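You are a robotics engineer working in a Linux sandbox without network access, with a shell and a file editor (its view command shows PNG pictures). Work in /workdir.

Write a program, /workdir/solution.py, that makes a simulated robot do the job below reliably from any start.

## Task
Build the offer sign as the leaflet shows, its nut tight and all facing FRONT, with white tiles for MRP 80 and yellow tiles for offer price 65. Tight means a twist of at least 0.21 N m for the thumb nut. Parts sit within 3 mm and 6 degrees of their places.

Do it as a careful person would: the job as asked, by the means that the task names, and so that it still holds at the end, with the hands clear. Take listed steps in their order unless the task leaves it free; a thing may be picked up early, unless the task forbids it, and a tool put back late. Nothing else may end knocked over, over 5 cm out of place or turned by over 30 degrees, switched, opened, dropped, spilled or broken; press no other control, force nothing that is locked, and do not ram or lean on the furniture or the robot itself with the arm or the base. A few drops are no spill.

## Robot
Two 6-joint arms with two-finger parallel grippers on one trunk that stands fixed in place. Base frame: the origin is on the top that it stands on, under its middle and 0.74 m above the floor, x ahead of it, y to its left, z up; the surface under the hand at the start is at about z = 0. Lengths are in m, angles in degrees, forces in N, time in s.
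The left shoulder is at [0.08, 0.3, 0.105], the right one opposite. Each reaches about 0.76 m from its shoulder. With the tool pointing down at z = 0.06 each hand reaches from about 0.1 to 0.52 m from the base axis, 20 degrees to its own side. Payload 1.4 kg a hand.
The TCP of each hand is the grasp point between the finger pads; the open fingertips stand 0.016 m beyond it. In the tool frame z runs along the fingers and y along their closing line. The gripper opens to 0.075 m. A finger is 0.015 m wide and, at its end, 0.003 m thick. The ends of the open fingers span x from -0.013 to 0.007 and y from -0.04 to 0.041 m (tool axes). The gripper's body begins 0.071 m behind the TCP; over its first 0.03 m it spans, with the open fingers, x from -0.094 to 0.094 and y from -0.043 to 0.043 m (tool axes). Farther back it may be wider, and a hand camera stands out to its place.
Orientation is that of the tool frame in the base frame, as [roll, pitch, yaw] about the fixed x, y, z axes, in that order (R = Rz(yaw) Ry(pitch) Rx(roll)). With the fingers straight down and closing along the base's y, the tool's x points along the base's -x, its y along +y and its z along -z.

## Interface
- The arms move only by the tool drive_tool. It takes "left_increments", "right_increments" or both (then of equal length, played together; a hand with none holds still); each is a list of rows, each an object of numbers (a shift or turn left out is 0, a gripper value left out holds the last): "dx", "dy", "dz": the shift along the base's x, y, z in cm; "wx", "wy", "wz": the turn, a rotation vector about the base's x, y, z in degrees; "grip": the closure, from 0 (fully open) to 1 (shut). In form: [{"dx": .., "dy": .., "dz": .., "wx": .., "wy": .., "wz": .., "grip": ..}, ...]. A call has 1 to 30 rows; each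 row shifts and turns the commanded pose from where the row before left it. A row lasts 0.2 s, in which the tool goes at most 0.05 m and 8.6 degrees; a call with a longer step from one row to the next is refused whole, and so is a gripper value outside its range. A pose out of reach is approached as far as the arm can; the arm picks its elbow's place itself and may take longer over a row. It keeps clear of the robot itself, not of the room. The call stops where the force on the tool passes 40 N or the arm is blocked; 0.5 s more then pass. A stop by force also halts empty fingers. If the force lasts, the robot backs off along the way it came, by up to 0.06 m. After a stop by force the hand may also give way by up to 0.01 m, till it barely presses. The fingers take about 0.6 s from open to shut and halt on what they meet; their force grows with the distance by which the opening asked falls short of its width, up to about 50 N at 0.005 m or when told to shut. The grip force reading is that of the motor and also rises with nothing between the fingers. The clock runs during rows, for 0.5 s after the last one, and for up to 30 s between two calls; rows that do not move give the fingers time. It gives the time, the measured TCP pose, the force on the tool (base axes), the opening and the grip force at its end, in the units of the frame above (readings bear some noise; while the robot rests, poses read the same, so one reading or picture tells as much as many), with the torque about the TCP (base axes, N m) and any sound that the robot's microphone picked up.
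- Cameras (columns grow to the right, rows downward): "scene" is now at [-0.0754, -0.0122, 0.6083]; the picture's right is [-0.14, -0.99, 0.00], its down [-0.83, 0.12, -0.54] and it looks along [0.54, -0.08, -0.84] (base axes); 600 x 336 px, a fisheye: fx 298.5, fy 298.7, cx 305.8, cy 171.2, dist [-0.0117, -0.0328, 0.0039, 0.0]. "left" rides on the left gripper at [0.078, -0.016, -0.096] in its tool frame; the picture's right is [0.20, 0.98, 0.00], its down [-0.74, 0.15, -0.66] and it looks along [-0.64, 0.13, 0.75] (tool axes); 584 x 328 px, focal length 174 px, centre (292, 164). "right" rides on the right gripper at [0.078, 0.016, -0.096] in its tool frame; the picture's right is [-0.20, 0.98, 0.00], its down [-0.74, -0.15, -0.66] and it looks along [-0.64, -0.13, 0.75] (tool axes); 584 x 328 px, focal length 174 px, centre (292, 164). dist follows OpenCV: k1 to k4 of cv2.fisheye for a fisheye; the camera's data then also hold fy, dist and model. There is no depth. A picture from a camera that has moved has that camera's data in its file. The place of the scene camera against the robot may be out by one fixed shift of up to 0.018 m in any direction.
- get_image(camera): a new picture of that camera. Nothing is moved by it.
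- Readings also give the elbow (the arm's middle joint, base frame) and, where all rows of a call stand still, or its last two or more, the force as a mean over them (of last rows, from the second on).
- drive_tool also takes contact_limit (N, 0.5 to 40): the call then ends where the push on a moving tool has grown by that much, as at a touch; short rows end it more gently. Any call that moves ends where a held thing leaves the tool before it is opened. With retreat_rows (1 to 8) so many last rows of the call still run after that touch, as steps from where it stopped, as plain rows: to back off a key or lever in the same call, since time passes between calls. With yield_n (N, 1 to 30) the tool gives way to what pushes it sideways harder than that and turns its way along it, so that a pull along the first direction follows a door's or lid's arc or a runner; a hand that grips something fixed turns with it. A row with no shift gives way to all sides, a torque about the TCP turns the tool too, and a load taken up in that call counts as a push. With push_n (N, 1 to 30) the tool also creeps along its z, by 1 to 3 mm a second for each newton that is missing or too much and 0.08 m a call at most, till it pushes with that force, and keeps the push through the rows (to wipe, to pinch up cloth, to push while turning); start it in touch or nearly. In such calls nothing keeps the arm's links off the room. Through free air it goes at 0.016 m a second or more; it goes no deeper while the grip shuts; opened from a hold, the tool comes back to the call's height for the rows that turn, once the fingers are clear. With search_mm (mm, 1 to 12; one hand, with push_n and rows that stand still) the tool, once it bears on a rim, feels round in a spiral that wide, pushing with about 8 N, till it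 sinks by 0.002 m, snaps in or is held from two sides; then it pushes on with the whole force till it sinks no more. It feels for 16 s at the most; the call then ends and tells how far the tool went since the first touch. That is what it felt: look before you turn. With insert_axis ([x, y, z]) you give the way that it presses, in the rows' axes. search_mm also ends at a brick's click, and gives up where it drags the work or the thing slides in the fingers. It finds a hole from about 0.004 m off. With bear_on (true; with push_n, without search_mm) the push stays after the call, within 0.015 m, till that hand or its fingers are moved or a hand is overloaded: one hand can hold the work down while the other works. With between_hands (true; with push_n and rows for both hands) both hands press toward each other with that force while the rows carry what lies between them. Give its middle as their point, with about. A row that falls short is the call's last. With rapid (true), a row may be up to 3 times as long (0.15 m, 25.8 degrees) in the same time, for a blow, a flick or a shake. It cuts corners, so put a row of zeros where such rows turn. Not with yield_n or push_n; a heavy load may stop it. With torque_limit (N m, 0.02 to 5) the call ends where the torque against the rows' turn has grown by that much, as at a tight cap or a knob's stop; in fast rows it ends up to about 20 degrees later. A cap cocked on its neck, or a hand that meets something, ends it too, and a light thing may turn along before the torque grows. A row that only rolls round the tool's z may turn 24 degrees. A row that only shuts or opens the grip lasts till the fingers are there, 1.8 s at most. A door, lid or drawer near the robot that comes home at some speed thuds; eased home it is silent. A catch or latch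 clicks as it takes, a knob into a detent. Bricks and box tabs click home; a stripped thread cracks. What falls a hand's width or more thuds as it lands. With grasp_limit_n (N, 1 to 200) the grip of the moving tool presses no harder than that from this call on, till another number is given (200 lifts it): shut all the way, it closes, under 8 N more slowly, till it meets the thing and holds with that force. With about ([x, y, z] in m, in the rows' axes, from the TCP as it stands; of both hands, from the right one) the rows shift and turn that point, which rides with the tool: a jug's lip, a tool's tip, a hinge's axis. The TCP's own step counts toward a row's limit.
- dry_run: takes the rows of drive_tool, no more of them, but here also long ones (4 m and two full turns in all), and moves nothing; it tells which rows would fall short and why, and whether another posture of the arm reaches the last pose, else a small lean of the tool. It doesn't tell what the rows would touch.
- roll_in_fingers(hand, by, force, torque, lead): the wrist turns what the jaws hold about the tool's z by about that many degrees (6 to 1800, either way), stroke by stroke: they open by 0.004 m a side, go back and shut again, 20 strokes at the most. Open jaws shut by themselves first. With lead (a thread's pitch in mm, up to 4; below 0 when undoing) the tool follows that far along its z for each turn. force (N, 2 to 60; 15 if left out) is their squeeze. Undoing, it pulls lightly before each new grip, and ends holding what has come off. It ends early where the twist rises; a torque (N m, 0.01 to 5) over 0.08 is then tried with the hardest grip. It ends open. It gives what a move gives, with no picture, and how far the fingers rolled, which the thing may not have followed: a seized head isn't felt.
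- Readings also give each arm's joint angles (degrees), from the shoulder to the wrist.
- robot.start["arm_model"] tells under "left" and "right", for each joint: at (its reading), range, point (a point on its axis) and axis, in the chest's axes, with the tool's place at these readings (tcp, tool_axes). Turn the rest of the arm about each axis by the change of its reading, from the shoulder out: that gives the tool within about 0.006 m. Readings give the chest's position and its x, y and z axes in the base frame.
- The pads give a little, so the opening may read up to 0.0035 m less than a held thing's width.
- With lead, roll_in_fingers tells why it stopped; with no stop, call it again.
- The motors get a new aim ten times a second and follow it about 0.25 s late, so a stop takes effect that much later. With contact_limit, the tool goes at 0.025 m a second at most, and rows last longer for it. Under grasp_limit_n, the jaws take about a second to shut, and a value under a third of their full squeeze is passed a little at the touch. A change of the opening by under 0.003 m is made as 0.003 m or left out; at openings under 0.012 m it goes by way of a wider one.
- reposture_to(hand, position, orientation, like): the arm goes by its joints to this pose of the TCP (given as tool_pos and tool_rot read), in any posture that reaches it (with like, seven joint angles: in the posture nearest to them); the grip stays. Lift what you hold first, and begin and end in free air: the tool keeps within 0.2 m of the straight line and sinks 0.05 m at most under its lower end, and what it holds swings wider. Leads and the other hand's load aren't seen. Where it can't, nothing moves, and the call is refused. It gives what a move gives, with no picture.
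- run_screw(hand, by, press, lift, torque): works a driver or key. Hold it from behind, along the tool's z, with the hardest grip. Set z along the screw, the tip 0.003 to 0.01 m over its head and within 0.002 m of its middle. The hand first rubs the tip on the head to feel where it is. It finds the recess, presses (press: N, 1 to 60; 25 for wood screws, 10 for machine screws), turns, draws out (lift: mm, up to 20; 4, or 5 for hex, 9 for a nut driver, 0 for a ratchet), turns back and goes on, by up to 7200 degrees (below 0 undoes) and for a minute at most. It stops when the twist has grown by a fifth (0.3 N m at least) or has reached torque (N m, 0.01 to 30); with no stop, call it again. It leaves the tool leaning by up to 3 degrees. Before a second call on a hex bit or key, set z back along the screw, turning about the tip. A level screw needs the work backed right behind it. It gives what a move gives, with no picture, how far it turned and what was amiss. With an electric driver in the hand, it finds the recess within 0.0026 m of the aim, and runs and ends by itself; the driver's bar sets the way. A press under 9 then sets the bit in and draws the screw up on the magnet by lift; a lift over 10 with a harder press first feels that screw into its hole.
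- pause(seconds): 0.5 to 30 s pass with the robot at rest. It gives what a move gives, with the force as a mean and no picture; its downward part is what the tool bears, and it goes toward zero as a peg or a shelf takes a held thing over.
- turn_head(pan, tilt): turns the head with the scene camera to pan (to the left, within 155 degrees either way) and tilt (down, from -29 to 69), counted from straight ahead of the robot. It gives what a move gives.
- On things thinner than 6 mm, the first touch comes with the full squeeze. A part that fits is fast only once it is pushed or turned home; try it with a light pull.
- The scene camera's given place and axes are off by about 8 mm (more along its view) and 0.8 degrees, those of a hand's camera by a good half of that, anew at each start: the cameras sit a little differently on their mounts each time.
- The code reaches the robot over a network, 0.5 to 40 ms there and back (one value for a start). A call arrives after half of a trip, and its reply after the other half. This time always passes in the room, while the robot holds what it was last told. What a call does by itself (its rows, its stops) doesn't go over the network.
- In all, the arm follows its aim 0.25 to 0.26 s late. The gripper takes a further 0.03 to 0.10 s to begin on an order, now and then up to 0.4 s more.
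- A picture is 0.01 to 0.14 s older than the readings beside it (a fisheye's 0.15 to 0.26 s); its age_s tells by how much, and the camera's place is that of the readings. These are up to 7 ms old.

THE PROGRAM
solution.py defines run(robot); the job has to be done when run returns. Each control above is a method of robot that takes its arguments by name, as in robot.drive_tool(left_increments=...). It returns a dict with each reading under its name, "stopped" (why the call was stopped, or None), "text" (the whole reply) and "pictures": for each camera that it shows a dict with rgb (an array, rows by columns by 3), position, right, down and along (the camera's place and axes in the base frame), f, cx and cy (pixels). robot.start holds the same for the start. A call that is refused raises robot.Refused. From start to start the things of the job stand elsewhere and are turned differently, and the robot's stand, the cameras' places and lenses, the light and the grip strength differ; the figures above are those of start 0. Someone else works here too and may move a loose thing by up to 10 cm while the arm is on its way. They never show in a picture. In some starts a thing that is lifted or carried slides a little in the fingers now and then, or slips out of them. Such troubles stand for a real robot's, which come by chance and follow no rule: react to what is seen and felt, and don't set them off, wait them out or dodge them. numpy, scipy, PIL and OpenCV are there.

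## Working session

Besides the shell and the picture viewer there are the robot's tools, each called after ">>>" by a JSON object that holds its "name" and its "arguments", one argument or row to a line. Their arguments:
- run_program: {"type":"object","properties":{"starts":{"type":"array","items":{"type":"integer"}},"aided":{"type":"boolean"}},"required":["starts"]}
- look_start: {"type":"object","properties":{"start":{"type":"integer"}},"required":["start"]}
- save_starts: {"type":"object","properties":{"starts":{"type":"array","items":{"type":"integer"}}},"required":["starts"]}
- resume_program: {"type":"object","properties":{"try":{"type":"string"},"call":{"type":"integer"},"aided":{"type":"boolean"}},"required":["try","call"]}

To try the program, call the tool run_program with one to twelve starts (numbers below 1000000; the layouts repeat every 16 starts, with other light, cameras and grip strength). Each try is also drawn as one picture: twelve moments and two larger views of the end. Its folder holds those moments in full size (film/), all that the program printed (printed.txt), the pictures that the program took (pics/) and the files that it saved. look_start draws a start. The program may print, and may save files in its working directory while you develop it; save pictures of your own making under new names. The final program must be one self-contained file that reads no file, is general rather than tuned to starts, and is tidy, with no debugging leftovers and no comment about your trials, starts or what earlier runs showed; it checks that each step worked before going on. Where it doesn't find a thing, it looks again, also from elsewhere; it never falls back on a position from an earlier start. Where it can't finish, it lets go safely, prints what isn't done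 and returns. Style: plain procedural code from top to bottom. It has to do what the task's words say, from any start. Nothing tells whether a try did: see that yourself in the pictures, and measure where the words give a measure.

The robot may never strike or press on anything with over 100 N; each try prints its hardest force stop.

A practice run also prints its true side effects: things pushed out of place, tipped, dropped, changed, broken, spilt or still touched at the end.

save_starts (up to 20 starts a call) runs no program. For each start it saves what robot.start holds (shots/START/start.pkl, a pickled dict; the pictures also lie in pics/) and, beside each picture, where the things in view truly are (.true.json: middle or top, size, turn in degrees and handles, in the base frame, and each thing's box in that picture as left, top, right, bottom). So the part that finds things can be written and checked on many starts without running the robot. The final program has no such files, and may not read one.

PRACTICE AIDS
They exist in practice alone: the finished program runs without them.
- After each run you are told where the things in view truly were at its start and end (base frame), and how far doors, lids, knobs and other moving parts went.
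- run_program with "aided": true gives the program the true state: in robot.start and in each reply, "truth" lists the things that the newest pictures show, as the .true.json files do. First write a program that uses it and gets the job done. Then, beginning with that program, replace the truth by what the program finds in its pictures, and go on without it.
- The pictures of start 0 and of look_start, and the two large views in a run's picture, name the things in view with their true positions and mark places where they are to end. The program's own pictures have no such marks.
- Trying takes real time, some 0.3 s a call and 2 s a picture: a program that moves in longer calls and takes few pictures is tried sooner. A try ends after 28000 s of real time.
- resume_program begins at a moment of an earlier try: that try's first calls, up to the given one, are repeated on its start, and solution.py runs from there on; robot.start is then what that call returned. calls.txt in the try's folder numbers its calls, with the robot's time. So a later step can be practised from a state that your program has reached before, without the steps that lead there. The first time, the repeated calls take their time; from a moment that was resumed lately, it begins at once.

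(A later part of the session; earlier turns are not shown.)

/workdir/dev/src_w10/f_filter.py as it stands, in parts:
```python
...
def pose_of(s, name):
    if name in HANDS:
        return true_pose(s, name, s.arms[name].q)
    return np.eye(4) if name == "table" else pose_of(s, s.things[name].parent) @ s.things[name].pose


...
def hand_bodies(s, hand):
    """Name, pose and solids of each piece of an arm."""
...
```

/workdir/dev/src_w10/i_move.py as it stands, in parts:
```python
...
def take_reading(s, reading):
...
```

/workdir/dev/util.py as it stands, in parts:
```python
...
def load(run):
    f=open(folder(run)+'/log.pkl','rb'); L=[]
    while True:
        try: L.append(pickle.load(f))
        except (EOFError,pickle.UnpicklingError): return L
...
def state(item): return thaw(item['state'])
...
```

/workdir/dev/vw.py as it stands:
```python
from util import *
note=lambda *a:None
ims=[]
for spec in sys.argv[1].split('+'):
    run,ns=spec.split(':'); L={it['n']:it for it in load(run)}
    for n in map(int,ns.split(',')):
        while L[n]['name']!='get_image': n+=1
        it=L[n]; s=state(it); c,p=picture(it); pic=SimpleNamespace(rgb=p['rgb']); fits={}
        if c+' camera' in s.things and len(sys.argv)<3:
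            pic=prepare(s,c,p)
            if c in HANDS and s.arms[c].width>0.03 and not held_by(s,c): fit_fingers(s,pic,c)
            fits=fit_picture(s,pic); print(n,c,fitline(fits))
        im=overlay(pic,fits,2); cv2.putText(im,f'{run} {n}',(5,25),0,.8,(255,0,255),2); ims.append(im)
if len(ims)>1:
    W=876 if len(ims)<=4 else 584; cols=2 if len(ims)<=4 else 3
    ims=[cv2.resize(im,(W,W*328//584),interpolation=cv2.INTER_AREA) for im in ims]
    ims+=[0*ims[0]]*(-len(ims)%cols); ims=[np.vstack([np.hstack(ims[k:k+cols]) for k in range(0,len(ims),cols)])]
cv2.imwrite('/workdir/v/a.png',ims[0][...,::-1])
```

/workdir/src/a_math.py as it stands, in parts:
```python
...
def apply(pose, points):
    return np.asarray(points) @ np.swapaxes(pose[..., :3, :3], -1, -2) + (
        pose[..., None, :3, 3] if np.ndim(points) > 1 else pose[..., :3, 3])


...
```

```bash
cd /workdir/runs; for d in 033_*; do grep -h DROPPED $d/notes.txt | sed "s/^/${d#033_start} /" | sed 's/DROPPED//; s/ tool//' | cut -c1-120; done | sort -k4,4 -s | awk '{$3="";print}'
```

```text
54 #186  column from 0.06 [0.4193, 0.3662, 0.1517] [([0.379, 0.359, 0.035], 127.0)]
54 #203  column from 0.081 [0.3788, 0.3584, 0.171] [([0.382, 0.36, 0.035], 127.0)]
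55 #335  column from 0.067 [0.3748, -0.0423, 0.1604] [([0.383, 0.003, 0.012], -168.0)]
55 #361  column from 0.061 [0.3661, 0.0073, 0.0818] [([0.38, 0.005, 0.012], -171.0)]
56 #160  column from 0.061 [0.2264, 0.0583, 0.1055] [([0.243, 0.048, 0.012], -167.0)]
56 #184  column from 0.098 [0.2253, 0.0582, 0.14] [([0.243, 0.047, 0.012], -166.0)]
57 #334  column from 0.059 [0.15, -0.0101, 0.1673] [([0.103, -0.028, 0.035], -33.0)]
57 #353  column from 0.08 [0.1622, -0.0134, 0.187] [([0.12, -0.021, 0.035], -36.0)]
58 #98  column from 0.095 [0.2179, -0.3007, 0.1471] [([0.181, -0.216, 0.012], 44.0)]
58 #119  column from 0.093 [0.1932, -0.1717, 0.125] [([0.156, -0.183, 0.012], -139.0)]
59 #103  column from 0.065 [0.1786, -0.1856, 0.1084] [([0.178, -0.178, 0.035], -84.0)]
59 #120  column from 0.096 [0.2355, -0.1182, 0.1678] [([0.157, -0.099, 0.012], -135.0)]
60 #291  column from 0.098 [0.2262, -0.0129, 0.1887] [([0.255, -0.066, 0.035], -30.0)]
60 #310  column from 0.068 [0.2276, -0.0052, 0.1631] [([0.232, -0.09, 0.012], -17.0)]
61 #157  column from 0.104 [0.4903, 0.3232, 0.1956] [([0.521, 0.344, 0.012], 107.0)]
63 #169  column from 0.065 [0.2431, 0.0162, 0.1687] [([0.234, 0.006, 0.035], 145.0)]
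63 #186  column from 0.07 [0.283, -0.0746, 0.1591] [([0.192, -0.045, 0.012], -32.0)]
64 #140  column from 0.093 [0.4146, 0.252, 0.1643] [([0.418, 0.249, 0.035], -88.0)]
64 #156  column from 0.072 [0.4151, 0.2482, 0.1635] [([0.41, 0.251, 0.035], -88.0)]
54 #532  nut from 0.074 [0.2358, 0.19, 0.0882] [([0.23, 0.192, 0.008], -90.0)]
56 #398  nut from 0.095 [0.3093, 0.0422, 0.1096] [([0.382, -0.024, 0.008], 11.0)]
57 #91  nut from 0.087 [0.257, -0.0041, 0.1282] [([0.268, -0.004, 0.008], 91.0)]
63 #413  nut from 0.063 [0.3281, -0.0844, 0.1179] [([0.331, -0.024, 0.008], 8.0)]
64 #330  nut from 0.098 [0.3223, 0.0381, 0.1299] [([0.325, 0.051, 0.008], 93.0)]
53 #140  rail from 0.107 [0.2196, -0.0986, 0.1779] [([0.154, -0.119, 0.014], 90.0)]
54 #362  rail from 0.065 [0.2804, -0.0757, 0.0877] [([0.276, -0.076, 0.017], -179.0)]
54 #390  rail from 0.087 [0.2729, -0.0802, 0.1305] [([0.275, -0.076, 0.017], 178.0)]
55 #249  rail from 0.065 [0.4355, 0.0007, 0.1201] [([0.437, 0.039, 0.017], 92.0)]
55 #282  rail from 0.083 [0.4404, -0.0076, 0.1414] [([0.439, 0.037, 0.017], 93.0)]
56 #299  rail from 0.052 [0.425, -0.0139, 0.0955] [([0.457, -0.018, 0.017], 82.0)]
56 #324  rail from 0.088 [0.4015, -0.0148, 0.1184] [([0.443, -0.017, 0.017], 75.0)]
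57 #432  rail from 0.08 [0.374, -0.151, 0.1035] [([0.416, -0.163, 0.014], -43.0)]
60 #387  rail from 0.113 [0.4556, -0.1717, 0.1274] [([0.481, -0.172, 0.017], 109.0)]
60 #407  rail from 0.09 [0.476, -0.1697, 0.1213] [([0.452, -0.181, 0.014], 108.0)]
62 #219  rail from 0.098 [0.1763, -0.2033, 0.1323] [([0.154, -0.188, 0.014], -98.0)]
63 #309  rail from 0.083 [0.4023, -0.1226, 0.121] [([0.428, -0.106, 0.017], 98.0)]
63 #342  rail from 0.062 [0.4529, -0.1976, 0.0873] [([0.454, -0.199, 0.017], 100.0)]
64 #236  rail from 0.11 [0.4461, -0.1455, 0.1327] [([0.457, -0.142, 0.017], 113.0)]
64 #261  rail from 0.091 [0.4571, -0.1483, 0.1245] [([0.466, -0.139, 0.017], 113.0)]
```

```bash
cd /workdir/dev; cat n.sh; ./n.sh 33 58 119 200 | cut -c1-170 | head -70; for k in 56 60 63 55; do grep -E "PICK col|set down|placed col|NOT IN col" ../runs/033_start$k/notes.txt | cut -c1-150; done
```

```text
#!/bin/bash
# n.sh run start [from to]
f=$(ls -d /workdir/runs/0*$1_start$2)/notes.txt
if [ -z "$3" ]; then grep -v "look\|found\|read tile\|CHECK\|slid\|pushed\|stroke [a-z]* -75 0.[01]" $f | sed 's/  */ /g' | cut -c1-150
else awk -v a=$3 -v b=$4 '{n=substr($1,2)+0; if(n>=a&&n<=b)print}' $f | sed 's/  */ /g' | cut -c1-170; fi
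#119 192s DROPPED column from 0.093 tool [0.1932, -0.1717, 0.125] [([0.156, -0.183, 0.012], -139.0)]
#119 192s SETBACK the column slipped out
#123 195s look scene rack:0.98 stan:0.88 foot:0.78 rail:0.99 nut:1.00
#123 203s found column 0.86 err [-18.3 24.8 36. 0. ]
#126 215s look right foot:1.00 stan:0.97 head:1.00 nut:1.00 colu:0.91
#126 221s found column 1 err [-18.7 23.9 36. -0. ]
#126 224s PICK column right 0.953 [ -7. 0. 35. -84.5 0. 158.9]
#130 228s look right foot:0.91 stan:1.00 head:1.00 nut:0.96 colu:0.80
#132 231s look right foot:0.81 stan:0.93 head:0.94 nut:0.70 colu:0.86
#137 234s lifted right F=[ 0.2 -1.2 -4.6] T=[0.06, -0.01, -0.06] w=23.7
#140 241s look right foot:1.00 rail:0.95 rack:0.92 stan:1.00 head:1.00 colu:0.68 t0:0.90 t1:0.82 t2:0.95 t3:0.82 t4:0.56 t5:0.77
#143 247s look right foot:1.00 rail:1.00 rack:0.91 stan:1.00 head:1.00 colu:1.00 t0:0.97 t1:0.80 t2:0.91 t3:0.81 t4:0.56 t5:0.77
#144 248s look left rail:1.00 rack:0.82 colu:1.00 t0:0.79 t1:0.66 t2:0.83 t3:0.85 t4:0.68 t5:0.88
#156 260s look right foot:1.00 rail:1.00 rack:0.96 stan:1.00 head:0.98 colu:1.00 t0:0.95 t1:0.81 t2:1.00 t3:0.83 t4:0.60 t5:0.60
#157 262s look left rail:1.00 rack:0.76 colu:0.96 t0:0.74 t1:0.65 t2:0.85 t3:0.85 t4:0.68 t5:0.83
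#157 262s lined column [-0.8 -0.4 -1.2 1. 0.3 -0.8] err [ 5.6 -2. -0.2 0. ]
#168 272s look right foot:1.00 rail:1.00 rack:0.93 stan:1.00 head:0.98 colu:1.00 t0:0.99 t1:0.83 t2:0.98 t3:0.76 t4:0.52 t5:0.58
#169 275s look left rail:0.99 rack:0.83 colu:1.00 t0:0.74 t1:0.71 t2:0.83 t3:0.84 t4:0.69 t5:0.87
#169 275s lined column [-0.7 0.1 -1.2 0.5 0.4 -0.5] err [ 4.8 -1.5 -0.1 0. ]
#180 284s look right foot:1.00 rail:1.00 rack:0.96 stan:0.98 head:0.97 colu:1.00 t0:0.99 t1:0.78 t2:0.98 t3:0.76 t4:0.56 t5:0.49
#181 286s look left rail:1.00 rack:0.80 colu:1.00 t0:0.73 t1:0.69 t2:0.84 t3:0.85 t4:0.71 t5:0.85
#181 286s lined column [-0.7 -0.2 -1.1 0.2 0.5 -0.4] err [ 4.7 -1.9 -0. 0. ]
#192 295s look right foot:1.00 rail:1.00 rack:0.95 stan:1.00 head:0.98 colu:1.00 t0:0.99 t1:0.85 t2:0.99 t3:0.79 t4:0.60 t5:0.58
#193 297s look left rail:1.00 rack:0.84 colu:1.00 t0:0.73 t1:0.72 t2:0.85 t3:0.85 t4:0.66 t5:0.91
#193 297s lined column [-0.5 -0.1 -0.9 -0.1 0.5 -0.1] err [ 4.9 -2.8 0.2 0. ]
#146 225s PICK column left 1 [  0.    0.   45.   12.4  18.5 -66.7]
#167 271s PICK column left 1 [ -7.    0.   59.  -84.5   0.  158.9]
#191 315s PICK column left 1 [  -7.   -0.   11.    0. -124.    0.]
#276 410s placed column [-0.1  0.1  0.2 -0.4 -0.2 -0. ] err [-3.6  5.6  0.2  0. ]
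#278 373s PICK column right 1 [  0.    0.   58.   13.7 -33.2  43.6]
#295 397s PICK column right 1 [  0.    0.   58.   13.7 -33.2  43.6]
#317 434s PICK column right 0.975 [  -7.   -0.   35.    0. -124.    0.]
#367 489s placed column [-0.1 -0.1  0.4  0.2 -0.1 -0. ] err [-2.   2.1  0.4  0. ]
#156 217s PICK column right 1 [  0.    0.   58.   20.6 -30.8  65.3]
#173 241s PICK column right 1 [  0.    0.   58.   20.6 -30.8  65.3]
#193 289s PICK column right 0.989 [  -7.   -0.   35.    0. -124.    0.]
#244 350s NOT IN column [-16.7]
#287 397s placed column [-0.2  0.2  0.3 -0.2 -0.2 -0. ] err [7.3 2.2 0.3 0. ]
#58 115s set down nut err [-2.9  2.1 -0.   0. ]
#318 464s set down rail err [-1.5  2.4  0.   0.5]
#321 469s PICK column left 1 [  0.    0.   58.  -13.7 -33.2 -43.6]
#342 586s PICK column left 0.426 [  -7.   -0.   35.    0. -103.    0.]
#368 699s PICK column right 0.383 [ -7.    0.   59.  -84.5   0.  158.9]
#391 729s set down column err [-32.7   4.1  35.9   0. ]
#397 738s PICK column left 1 [ -7.    0.   59.  -73.2   0.  164.5]
```

```bash
cd /workdir/dev; ./n.sh 33 58 193 420 | grep -v "look\|CHECK" | cut -c1-150 | head -24; echo; ./n.sh 33 59 120 330 | grep -v "look\|CHECK" | cut -c1-150 | head -24; grep "PICK\|dip\|lower" ../runs/033_start58/notes.txt | wc -l
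```

```text
#193 297s lined column [-0.5 -0.1 -0.9 -0.1 0.5 -0.1] err [ 4.9 -2.8 0.2 0. ]
#204 306s dip right [-0.5 -0.2 -6.3 -1.7 0.7 -0.4] F=[-0.6 -2.6 0.4] T=[-0.05, -0.05, -0.02] w=23.7
#206 310s lower right -15.5 [ -0.4 0. -18.3 -0.2 0.5 -0.2] F=[0.1 5. 0.1] T=[0.01, 0.01, 0.01] w=23.7
#207 311s lower right -27.3 [ -1. 0.4 -29. 0.3 0.4 0. ] F=[0.2 0.1 2.1] T=[-0.01, 0.01, -0.04] w=23.7
#208 313s lower right -54 [ -0.9 0.2 -57.3 0.1 0.4 -0.1] F=[ 0.7 -0.1 2.1] T=[-0.12, 0.1, 0.03] w=23.7
#209 314s lower right -82.3 [ -0.3 0.1 -83.4 0.8 0.3 -0.2] F=[-0.2 0.4 2.1] T=[-0.03, 0.05, -0.02] w=23.7
#210 315s lower right -108 [ -0.5 0.3 -109.9 0.6 0.3 -0.2] F=[ 0.3 -0.2 2. ] T=[-0.07, 0.06, 0.01] w=23.7
#211 316s lower right -123 [ -0.4 0.7 -111.6 0.7 -0.5 -0. ] F=[-2.2 -1.9 13.8] T=[1.23, 1.42, 0.19] w=23.7
#211 316s NOT IN column [-111.6]
#219 325s lined column [ 0.1 -0.2 0.4 -0.3 0.5 0. ] err [ 5. -2.6 -0.1 0. ]
#221 328s lined column [ 0.2 -0.2 0.4 -0.3 0.5 0.1] err [ 5.1 -2.6 -0.1 0. ]
#222 329s dip right [ 0.3 -0.6 1.1 -0.8 0.1 -0.2] F=[-2.4 -4.5 9.5] T=[0.92, 0.77, 0.06] w=23.7
#223 331s NOT IN column [-110.]
#235 343s lined column [-0.2 -0.5 -1.2 -0.2 0.5 0.2] err [ 4.7 -2.8 -0.2 0. ]
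#247 355s lined column [-0.4 -0.7 -0.6 -0.1 0.8 0.1] err [ 4.4 -1.9 0.5 0. ]
#259 366s lined column [-0.4 -0.8 -0.4 0.2 0.6 -0. ] err [ 4.4 -2. -0.3 0. ]
#271 377s lined column [-0.3 -0.5 -0.5 -0.2 0.8 0.2] err [ 4.6 -2.8 -0.4 0. ]
#282 387s dip right [-0.5 -0.6 -1.9 -0.6 1. 0.3] F=[-0.3 -4.1 6.1] T=[0.53, 0.48, 0.03] w=23.7
#283 389s NOT IN column [-111.81]
#301 411s lined column [-0.8 -0.2 -1.1 0.4 0.1 -0. ] err [ 4.5 -1.8 0. 0. ]
#310 419s lined column [-0.3 0.1 -0.6 -0. 0.2 0.4] err [ 5.1 -2.6 -0.5 0. ]
#311 420s dip right [-0.2 0.1 -3.5 -1.1 0.3 0.3] F=[-0.4 -1.2 1.2] T=[-0.05, -0.05, -0.03] w=23.7
#313 423s lower right -12.7 [ 0. -0.3 -13.9 0.2 0.1 0.1] F=[0.1 0.2 1.9] T=[-0.07, 0.06, 0.06] w=23.7
#314 424s lower right -22.9 [ 0.1 -0.2 -23.2 0.3 0. 0.1] F=[0.2 0.4 2. ] T=[-0.08, 0.13, 0.03] w=23.7

#120 180s DROPPED column from 0.096 tool [0.2355, -0.1182, 0.1678] [([0.157, -0.099, 0.012], -135.0)]
#120 180s SETBACK the column slipped out
#124 189s found column 0.89 err [-21.3 24.3 36. -0. ]
#127 201s found column 0.86 err [-22.1 24.7 36. -0. ]
#127 206s PICK column right 0.674 [ -7. 0. 35. -84.5 0. 158.9]
#142 222s lifted right F=[ 1. -1.2 -5. ] T=[0.09, 0.04, 0.01] w=23.4
#162 252s lined column [ 0.4 0.4 0.6 -1.7 0.2 -0.9] err [ 2.8 -0.4 0.6 -0. ]
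#166 257s lined column [ 0.6 -0.2 -0.6 -0.8 0.5 0.9] err [ 3.3 -1.2 0.5 -0. ]
#169 262s lined column [ 0.3 -0.1 1.1 -1. -0.2 0.7] err [ 3.2 -0.5 0.1 -0. ]
#170 263s dip right [ 1.2 -0. -4.9 -0.8 1.5 0.8] F=[ 0.4 -4.1 0. ] T=[0.04, -0.02, 0.01] w=23.4
#172 267s lower right -13.8 [ 0. 0.3 -10.2 -0.5 0.9 0.4] F=[-0. 5.4 0.1] T=[-0.12, -0.09, 0.01] w=23.4
#173 269s lower right -19.2 [ 0. 0.2 -15.7 -0.5 0.4 0.4] F=[-0.9 0.6 3.6] T=[-0.06, 0.04, -0.04] w=23.4
#174 270s lower right -24.7 [ 0.3 -0. -23. -0.4 0.6 0.5] F=[-0.6 -0.2 2.3] T=[-0.04, -0.11, 0.01] w=23.4
#175 271s lower right -48 [ -0.1 0.2 -45.9 -0.6 0.3 0.1] F=[ 0.3 -0.6 2.4] T=[-0.12, 0.01, 0.11] w=23.4
#176 272s lower right -70.9 [ 0.2 0. -68.3 -0.5 0.3 0.1] F=[ 0.2 -0.1 2.6] T=[-0.07, -0.03, 0.0] w=23.4
#177 273s lower right -93.3 [ 0.7 -0. -91.2 -0.1 0.2 0.2] F=[-1. -0.5 2.6] T=[-0.01, -0.05, -0.01] w=23.4
#178 275s lower right -116 [ 0. 0.1 -112.7 -0. 0.5 0. ] F=[-1. 0.2 4.3] T=[0.37, 0.47, 0.17] w=23.4
#179 276s lower right -123 [ -0.1 0.3 -113.2 -0.2 0.4 -0. ] F=[-1.1 -2.6 10.9] T=[0.87, 0.99, 0.4] w=23.4
#179 276s NOT IN column [-113.22]
#193 290s lined column [-0.4 0.4 -0.9 -0.4 0. -0.9] err [ 3. -0.3 -0.1 -0. ]
#205 301s lined column [-0.3 0.2 0.2 -0.4 0.5 -0.7] err [ 2.2 -0.3 0. -0. ]
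#206 303s dip right [ 0.3 0.3 0.6 -0.4 0.5 -0.7] F=[ 1.6 -6.3 5.9] T=[0.77, 0.76, 0.11] w=23.4
#207 304s NOT IN column [-112.6]
#216 318s lined column [-0.3 -0.1 0.4 -0.1 0.5 -0.1] err [ 2.4 -0.4 -0.2 -0. ]
125
```

```bash
cd /workdir/dev; cat ../src/d_hand.py; python - <<'E'
from util import *
for run,n in (('33/58',212),('33/59',180),('33/59',207)):
    L={it['n']:it for it in load(run)}
    while L[n]['name']!='get_image': n+=1
    k=n
    s=state(L[n]); 
    for m in range(n-1,n-30,-1):
        if L[m]['name']=='drive_tool' and abs(L[m]['reply']['right_ft_torque'][1])>0.7: break
    take_reading(s,L[m]['reply']); T=pose_of(s,'right')
    print(run,m,T[:3,3].round(3),'z axis',T[:3,2].round(2),'x axis',T[:3,0].round(2))
    for nm,pose,sol in hand_bodies(s,'right'):
        P=apply(pose,np.vstack([b.corners for b in sol])); i=P[:,2].argmin(); print('   ',nm,(P[i]*1e3).round(0),((P[i]-T[:3,3])*1e3).round())
E
python vw.py 33/58:217,218+33/59:191,192 x
```

```text
from c_parts import *
# ---------------------------------------------------------------- the robot's own shape

OPEN = 0.075
# A finger is a tapering plate; its corners are given in the tool's frame with its pad on y = 0.
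FINGER_OUTER = np.array([[6.85, 3, 11], [7.36, 6.98, -13.2], [7.48, 22.6, -51]]) * MM
FINGER_FAR = np.array([[-5.69, -0.56, 13.9], [-52.4, 2.06, -39]]) * MM
FINGER_TIP = np.array([[7, 0, 16], [7, 3, 16], [-7, 0, 16], [-7, 3, 16]]) * MM
FINGER_WAIST = np.array([[7.5, 0, -13], [7.5, 7, -13], [-31, 0, -13], [-31, 7, -13]]) * MM
FINGER_ROOT = np.array([[9, 0, -68], [9, 29, -68], [-80, 0, -68], [-80, 29, -68]]) * MM
BODY = solid([[x, y, z] for x in (-0.094, 0.008) for y in (-0.05, 0.05) for z in (-0.066, -0.1)])
LINK_SOLIDS = ([box(0, 0.075, 0.085, -0.045, 0.3)], [box(0.125, 0.31, 0.07, 0.0, 0.095)],
               [box(0, 0.07, 0.07, -0.07, 0.035), box(0.027, 0.122, 0.066, -0.107, -0.04)],
               [cylinder(0.034, -0.07, 0.02)])
MOUNTINGS = [("pole", np.eye(4), [cylinder(0.056, 0, 0.05)]), ("scene camera", np.eye(4), [box(-0.005, 0.07, 0.07, 0, 0.5)])]
MOUNTINGS += [("base", BASE[hand], [cylinder(0.06, -0.105, 0), box(0, 0.08, 0.21, -0.105, -0.095)]) for hand in HANDS]


def camera_solids(hand):
    """The hand's camera and the stalk that it sits on."""
    middle = np.array([0.083, -0.017 * SIDE[hand], -0.102])
    cube = np.array([[x, y, z] for x in (-1, 1) for y in (-1, 1) for z in (-1, 1)])
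    return [solid(middle + 0.02 * cube), solid(np.vstack([middle + 0.007 * cube, [-0.02, 0, -0.125] + 0.007 * cube]))]


def finger_model(side):
    """The finger on that side of the tool's y, with the edges that the hand's own camera sees."""
    flip, dark, edges = np.array([1, side, 1]), (DARK, DARK), []
    for a, b, left, right, count in ((FINGER_OUTER[1], FINGER_OUTER[0], X, Y + 0.2 * Z, 8),
                                     (FINGER_OUTER[2], FINGER_OUTER[1], X, Y + 0.4 * Z, 16),
                                     (FINGER_FAR[0], FINGER_FAR[1], -Y, Z - X, 20)):
        start, end = (a, b)[::side]
        edges += line(start * flip, end * flip, left * flip, right * flip, dark, count)
    halves = ((FINGER_TIP, FINGER_WAIST), (FINGER_WAIST, FINGER_ROOT))
    return model(edges, [solid(np.vstack(half) * flip) for half in halves], creases=False)


FINGERS = {side: finger_model(side) for side in (-1, 1)}
CAMERA_SOLIDS = {hand: camera_solids(hand) for hand in HANDS}
33/58 211 [ 0.29 -0.15  0.05] z axis [ 0.68 -0.47 -0.56] x axis [ 0.45 -0.33  0.83]
    right link [  33. -245.   49.] [-254.  -92.   -2.]
    right link [117. -58. 116.] [-170.   96.   65.]
    right link [153.  20.  49.] [-134.  174.   -1.]
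    right link [187. -82.  40.] [-101.   72.  -11.]
    right finger -1 [212. -86.  22.] [-76.  68. -28.]
    right finger 1 [ 182. -129.   22.] [-106.   25.  -29.]
    right body [ 171. -133.    9.] [-116.   21.  -42.]
    right camera [191. -95.  94.] [-97.  59.  43.]
33/59 179 [ 0.27 -0.12  0.05] z axis [ 0.71 -0.44 -0.55] x axis [ 0.47 -0.28  0.84]
    right link [  27. -251.   48.] [-239. -129.   -2.]
    right link [ 93. -31. 110.] [-174.   91.   61.]
    right link [114.  37.  38.] [-153.  159.  -11.]
    right link [159. -61.  37.] [-107.   61.  -12.]
    right finger -1 [201. -35.  20.] [-65.  87. -30.]
    right finger 1 [174. -80.  20.] [-92.  42. -29.]
    right body [201. -24.   7.] [-65.  98. -43.]
    right camera [173. -57.  92.] [-93.  65.  42.]
33/59 206 [ 0.27 -0.12  0.05] z axis [ 0.71 -0.45 -0.54] x axis [ 0.46 -0.28  0.84]
    right link [  27. -252.   47.] [-239. -130.   -3.]
    right link [ 94. -27. 108.] [-173.   95.   58.]
    right link [114.  38.  36.] [-153.  159.  -15.]
    right link [160. -60.  37.] [-106.   62.  -13.]
    right finger -1 [203. -34.  19.] [-64.  88. -31.]
    right finger 1 [175. -78.  20.] [-91.  43. -31.]
    right body [203. -23.   6.] [-64.  98. -44.]
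    right camera [174. -55.  91.] [-93.  67.  41.]
```

View /workdir/v/a.png

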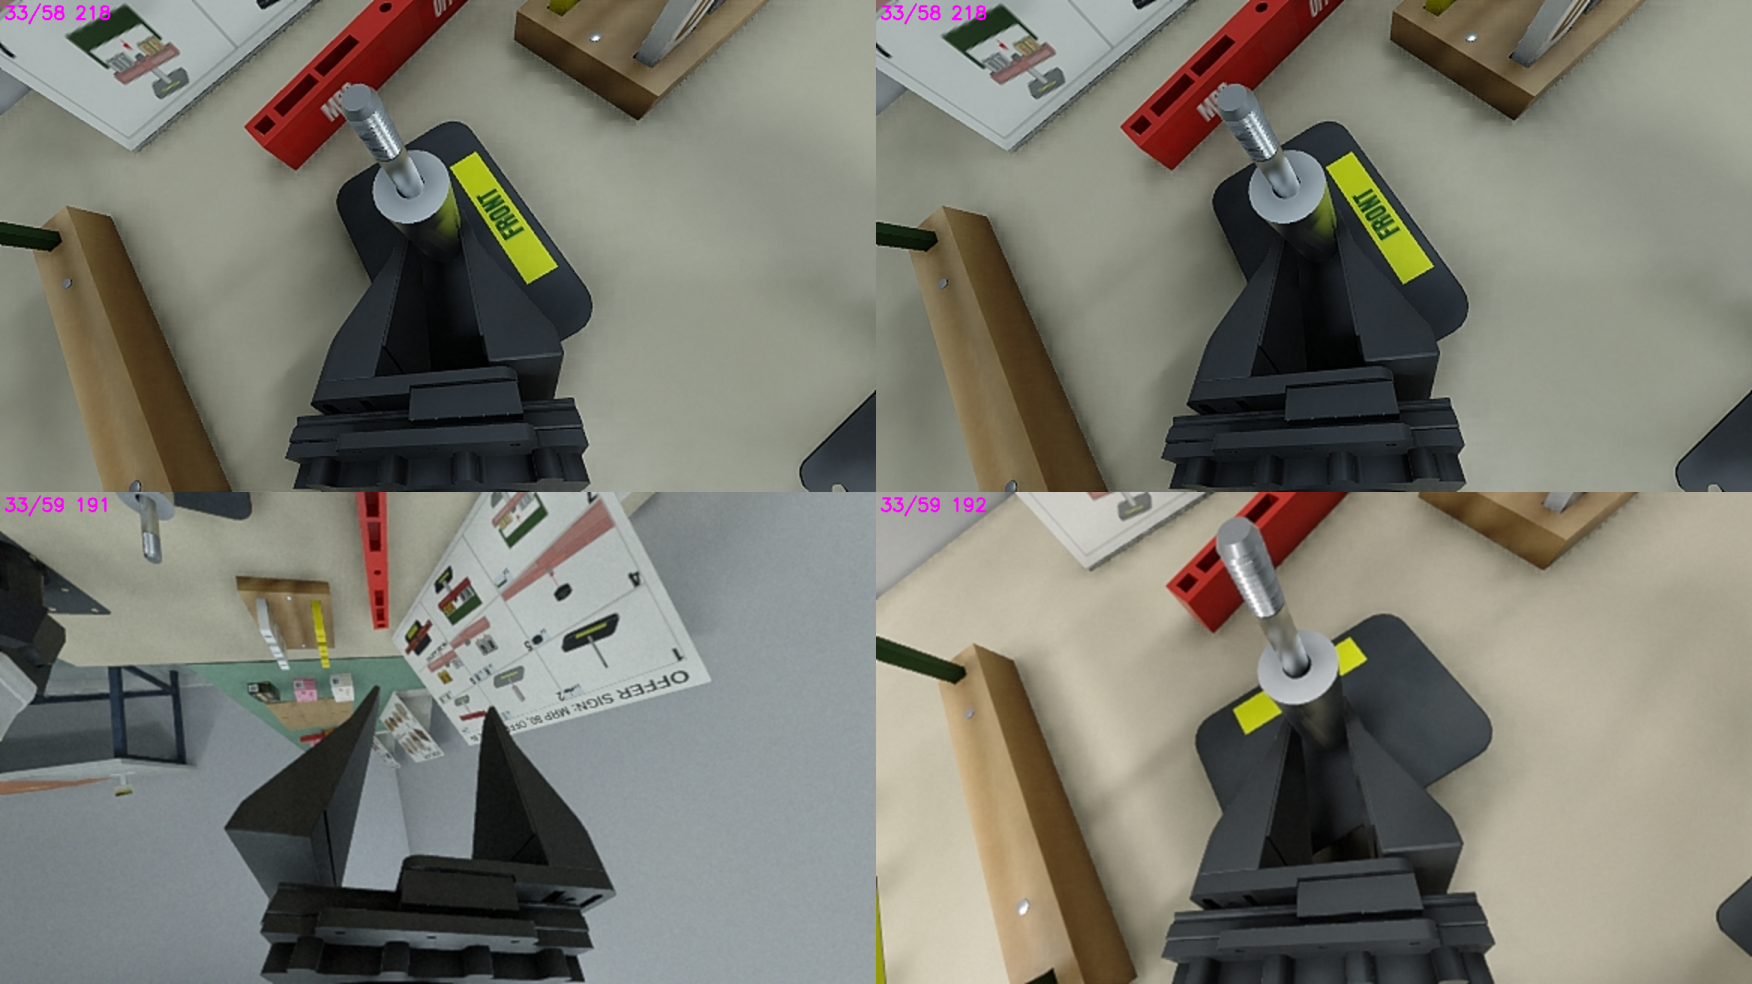

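```bash
cd /workdir/dev; ./n.sh 33 61 157 200 | cut -c1-150 | head -24; ./n.sh 33 56 398 520 | grep -v "CHECK\|look left\|look right" | cut -c1-150 | head -24; python vw.py 33/61:160,163+33/56:402,408
```

```text
#157 209s DROPPED column from 0.104 tool [0.4903, 0.3232, 0.1956] [([0.521, 0.344, 0.012], 107.0)]
#157 209s SETBACK the column slipped out
#161 211s look scene rack:0.95 stan:0.73 foot:1.00 rail:0.97 nut:1.00
#161 214s found column 0.64 err [ 16.9 169.6 36. -0. ]
#164 217s look left colu:0.57
#164 224s SETBACK the column is nowhere to be seen
#168 228s look scene rack:0.95 stan:0.75 foot:1.00 rail:0.97 nut:1.00
#168 236s found column 0.65 err [ 17.6 170.3 36. 0. ]
#171 242s look left stan:0.43! head:1.00 nut:0.89 colu:0.36!
#171 249s found column 0.67 err [15.3 33.6 36. 0. ]
#171 337s SETBACK there is no spot to set the column aside
#174 347s look scene rack:0.95 stan:0.72 foot:1.00 rail:0.97 nut:1.00
#177 353s look left stan:0.00! colu:0.39!
#177 358s SETBACK the column is nowhere to be seen
#180 361s look scene rack:0.98 stan:0.75 foot:1.00 rail:0.97 nut:1.00
#180 367s found column 0.65 err [ 18. 170.3 36. 0. ]
#183 372s look left colu:0.53
#183 380s SETBACK the column is nowhere to be seen
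#186 383s look scene rack:0.98 stan:0.73 foot:0.99 rail:0.97 nut:1.00
#186 386s found column 0.68 err [ 21.5 174. 36. 0. ]
#189 391s look left colu:0.34!
#189 395s SETBACK the column is nowhere to be seen
#192 398s look scene rack:0.95 stan:0.72 foot:1.00 rail:0.97 nut:1.00
#192 404s found column 0.63 err [ 18.2 170.4 36. 0. ]
#398 553s DROPPED nut from 0.095 tool [0.3093, 0.0422, 0.1096] [([0.382, -0.024, 0.008], 11.0)]
#398 553s SETBACK the nut slipped out
#402 557s look scene rack:0.97 stan:0.98 foot:0.96 rail:0.97
#402 557s found nut 1 err [-5.3 6.9 -0. -0. ]
#402 559s PICK nut right 1 [ 0. 0. 19.5 1.4 -6.9 22.5]
#409 565s look scene rack:1.00 stan:0.98 foot:0.94 rail:0.98 nut:0.99
#411 567s look scene rack:1.00 stan:0.98 foot:0.94 rail:0.98 nut:0.99
#411 567s SETBACK the nut doesn't show where it was
#415 570s look scene rack:0.97 stan:0.98 foot:0.97 rail:0.97
#415 570s found nut 1 err [-5.3 7. -0. -0. ]
#415 571s PICK nut right 1 [ 0. 0. 19.5 1.4 -6.9 22.5]
#425 578s lifted right F=[-0.8 -0.7 -3.7] T=[0.04, 0.0, 0.01] w=30.1
#442 603s lined nut [-0.4 0.3 -0.1 -0.5 0.4 -1.4] err [-3.4 5.3 -3.1 -0. ]
#446 607s lined nut [-0.6 0.4 -0.2 -0.4 0.4 -1.6] err [-3.6 5.5 -3.1 -0. ]
#453 613s lined nut [-0. 0.5 0. -0.3 0.4 -1.1] err [-4.1 5.3 -2.9 -0. ]
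#465 623s lined nut [ 0.4 0.5 0.2 -0.4 0.2 -2.7] err [-3.6 5.1 -3.7 -0. ]
#473 631s dip right [ 0.1 0.2 -4. -1.4 0.2 -2.5] F=[-2.9 -4.7 -1.6] T=[0.06, -0.06, 0.02] w=30.1
#475 634s lower right -12 [ 0.1 -0.1 -12.3 -0.4 0.3 -0.1] F=[3.2 4.9 3.5] T=[-0.12, 0.0, -0.07] w=30.1
#493 649s SETBACK the nut isn't where it was put
#496 652s look scene rack:0.97 stan:0.98 foot:0.97 rail:0.90
161 scene foot:1.00 rail:0.97 rack:0.95 stan:0.73 head:0.83 nut:1.00 t0:0.95 t1:0.94 t2:0.92 t3:0.96 t4:1.00 t5:0.92
164 left colu:0.57
402 scene foot:0.96 rail:0.97 rack:0.97 stan:0.98 head:0.81 t0:1.00 t1:0.96 t2:0.87 t3:0.98 t4:1.00 t5:1.00
408 right rack:0.94 stan:0.95 head:1.00 nut:0.44!
```

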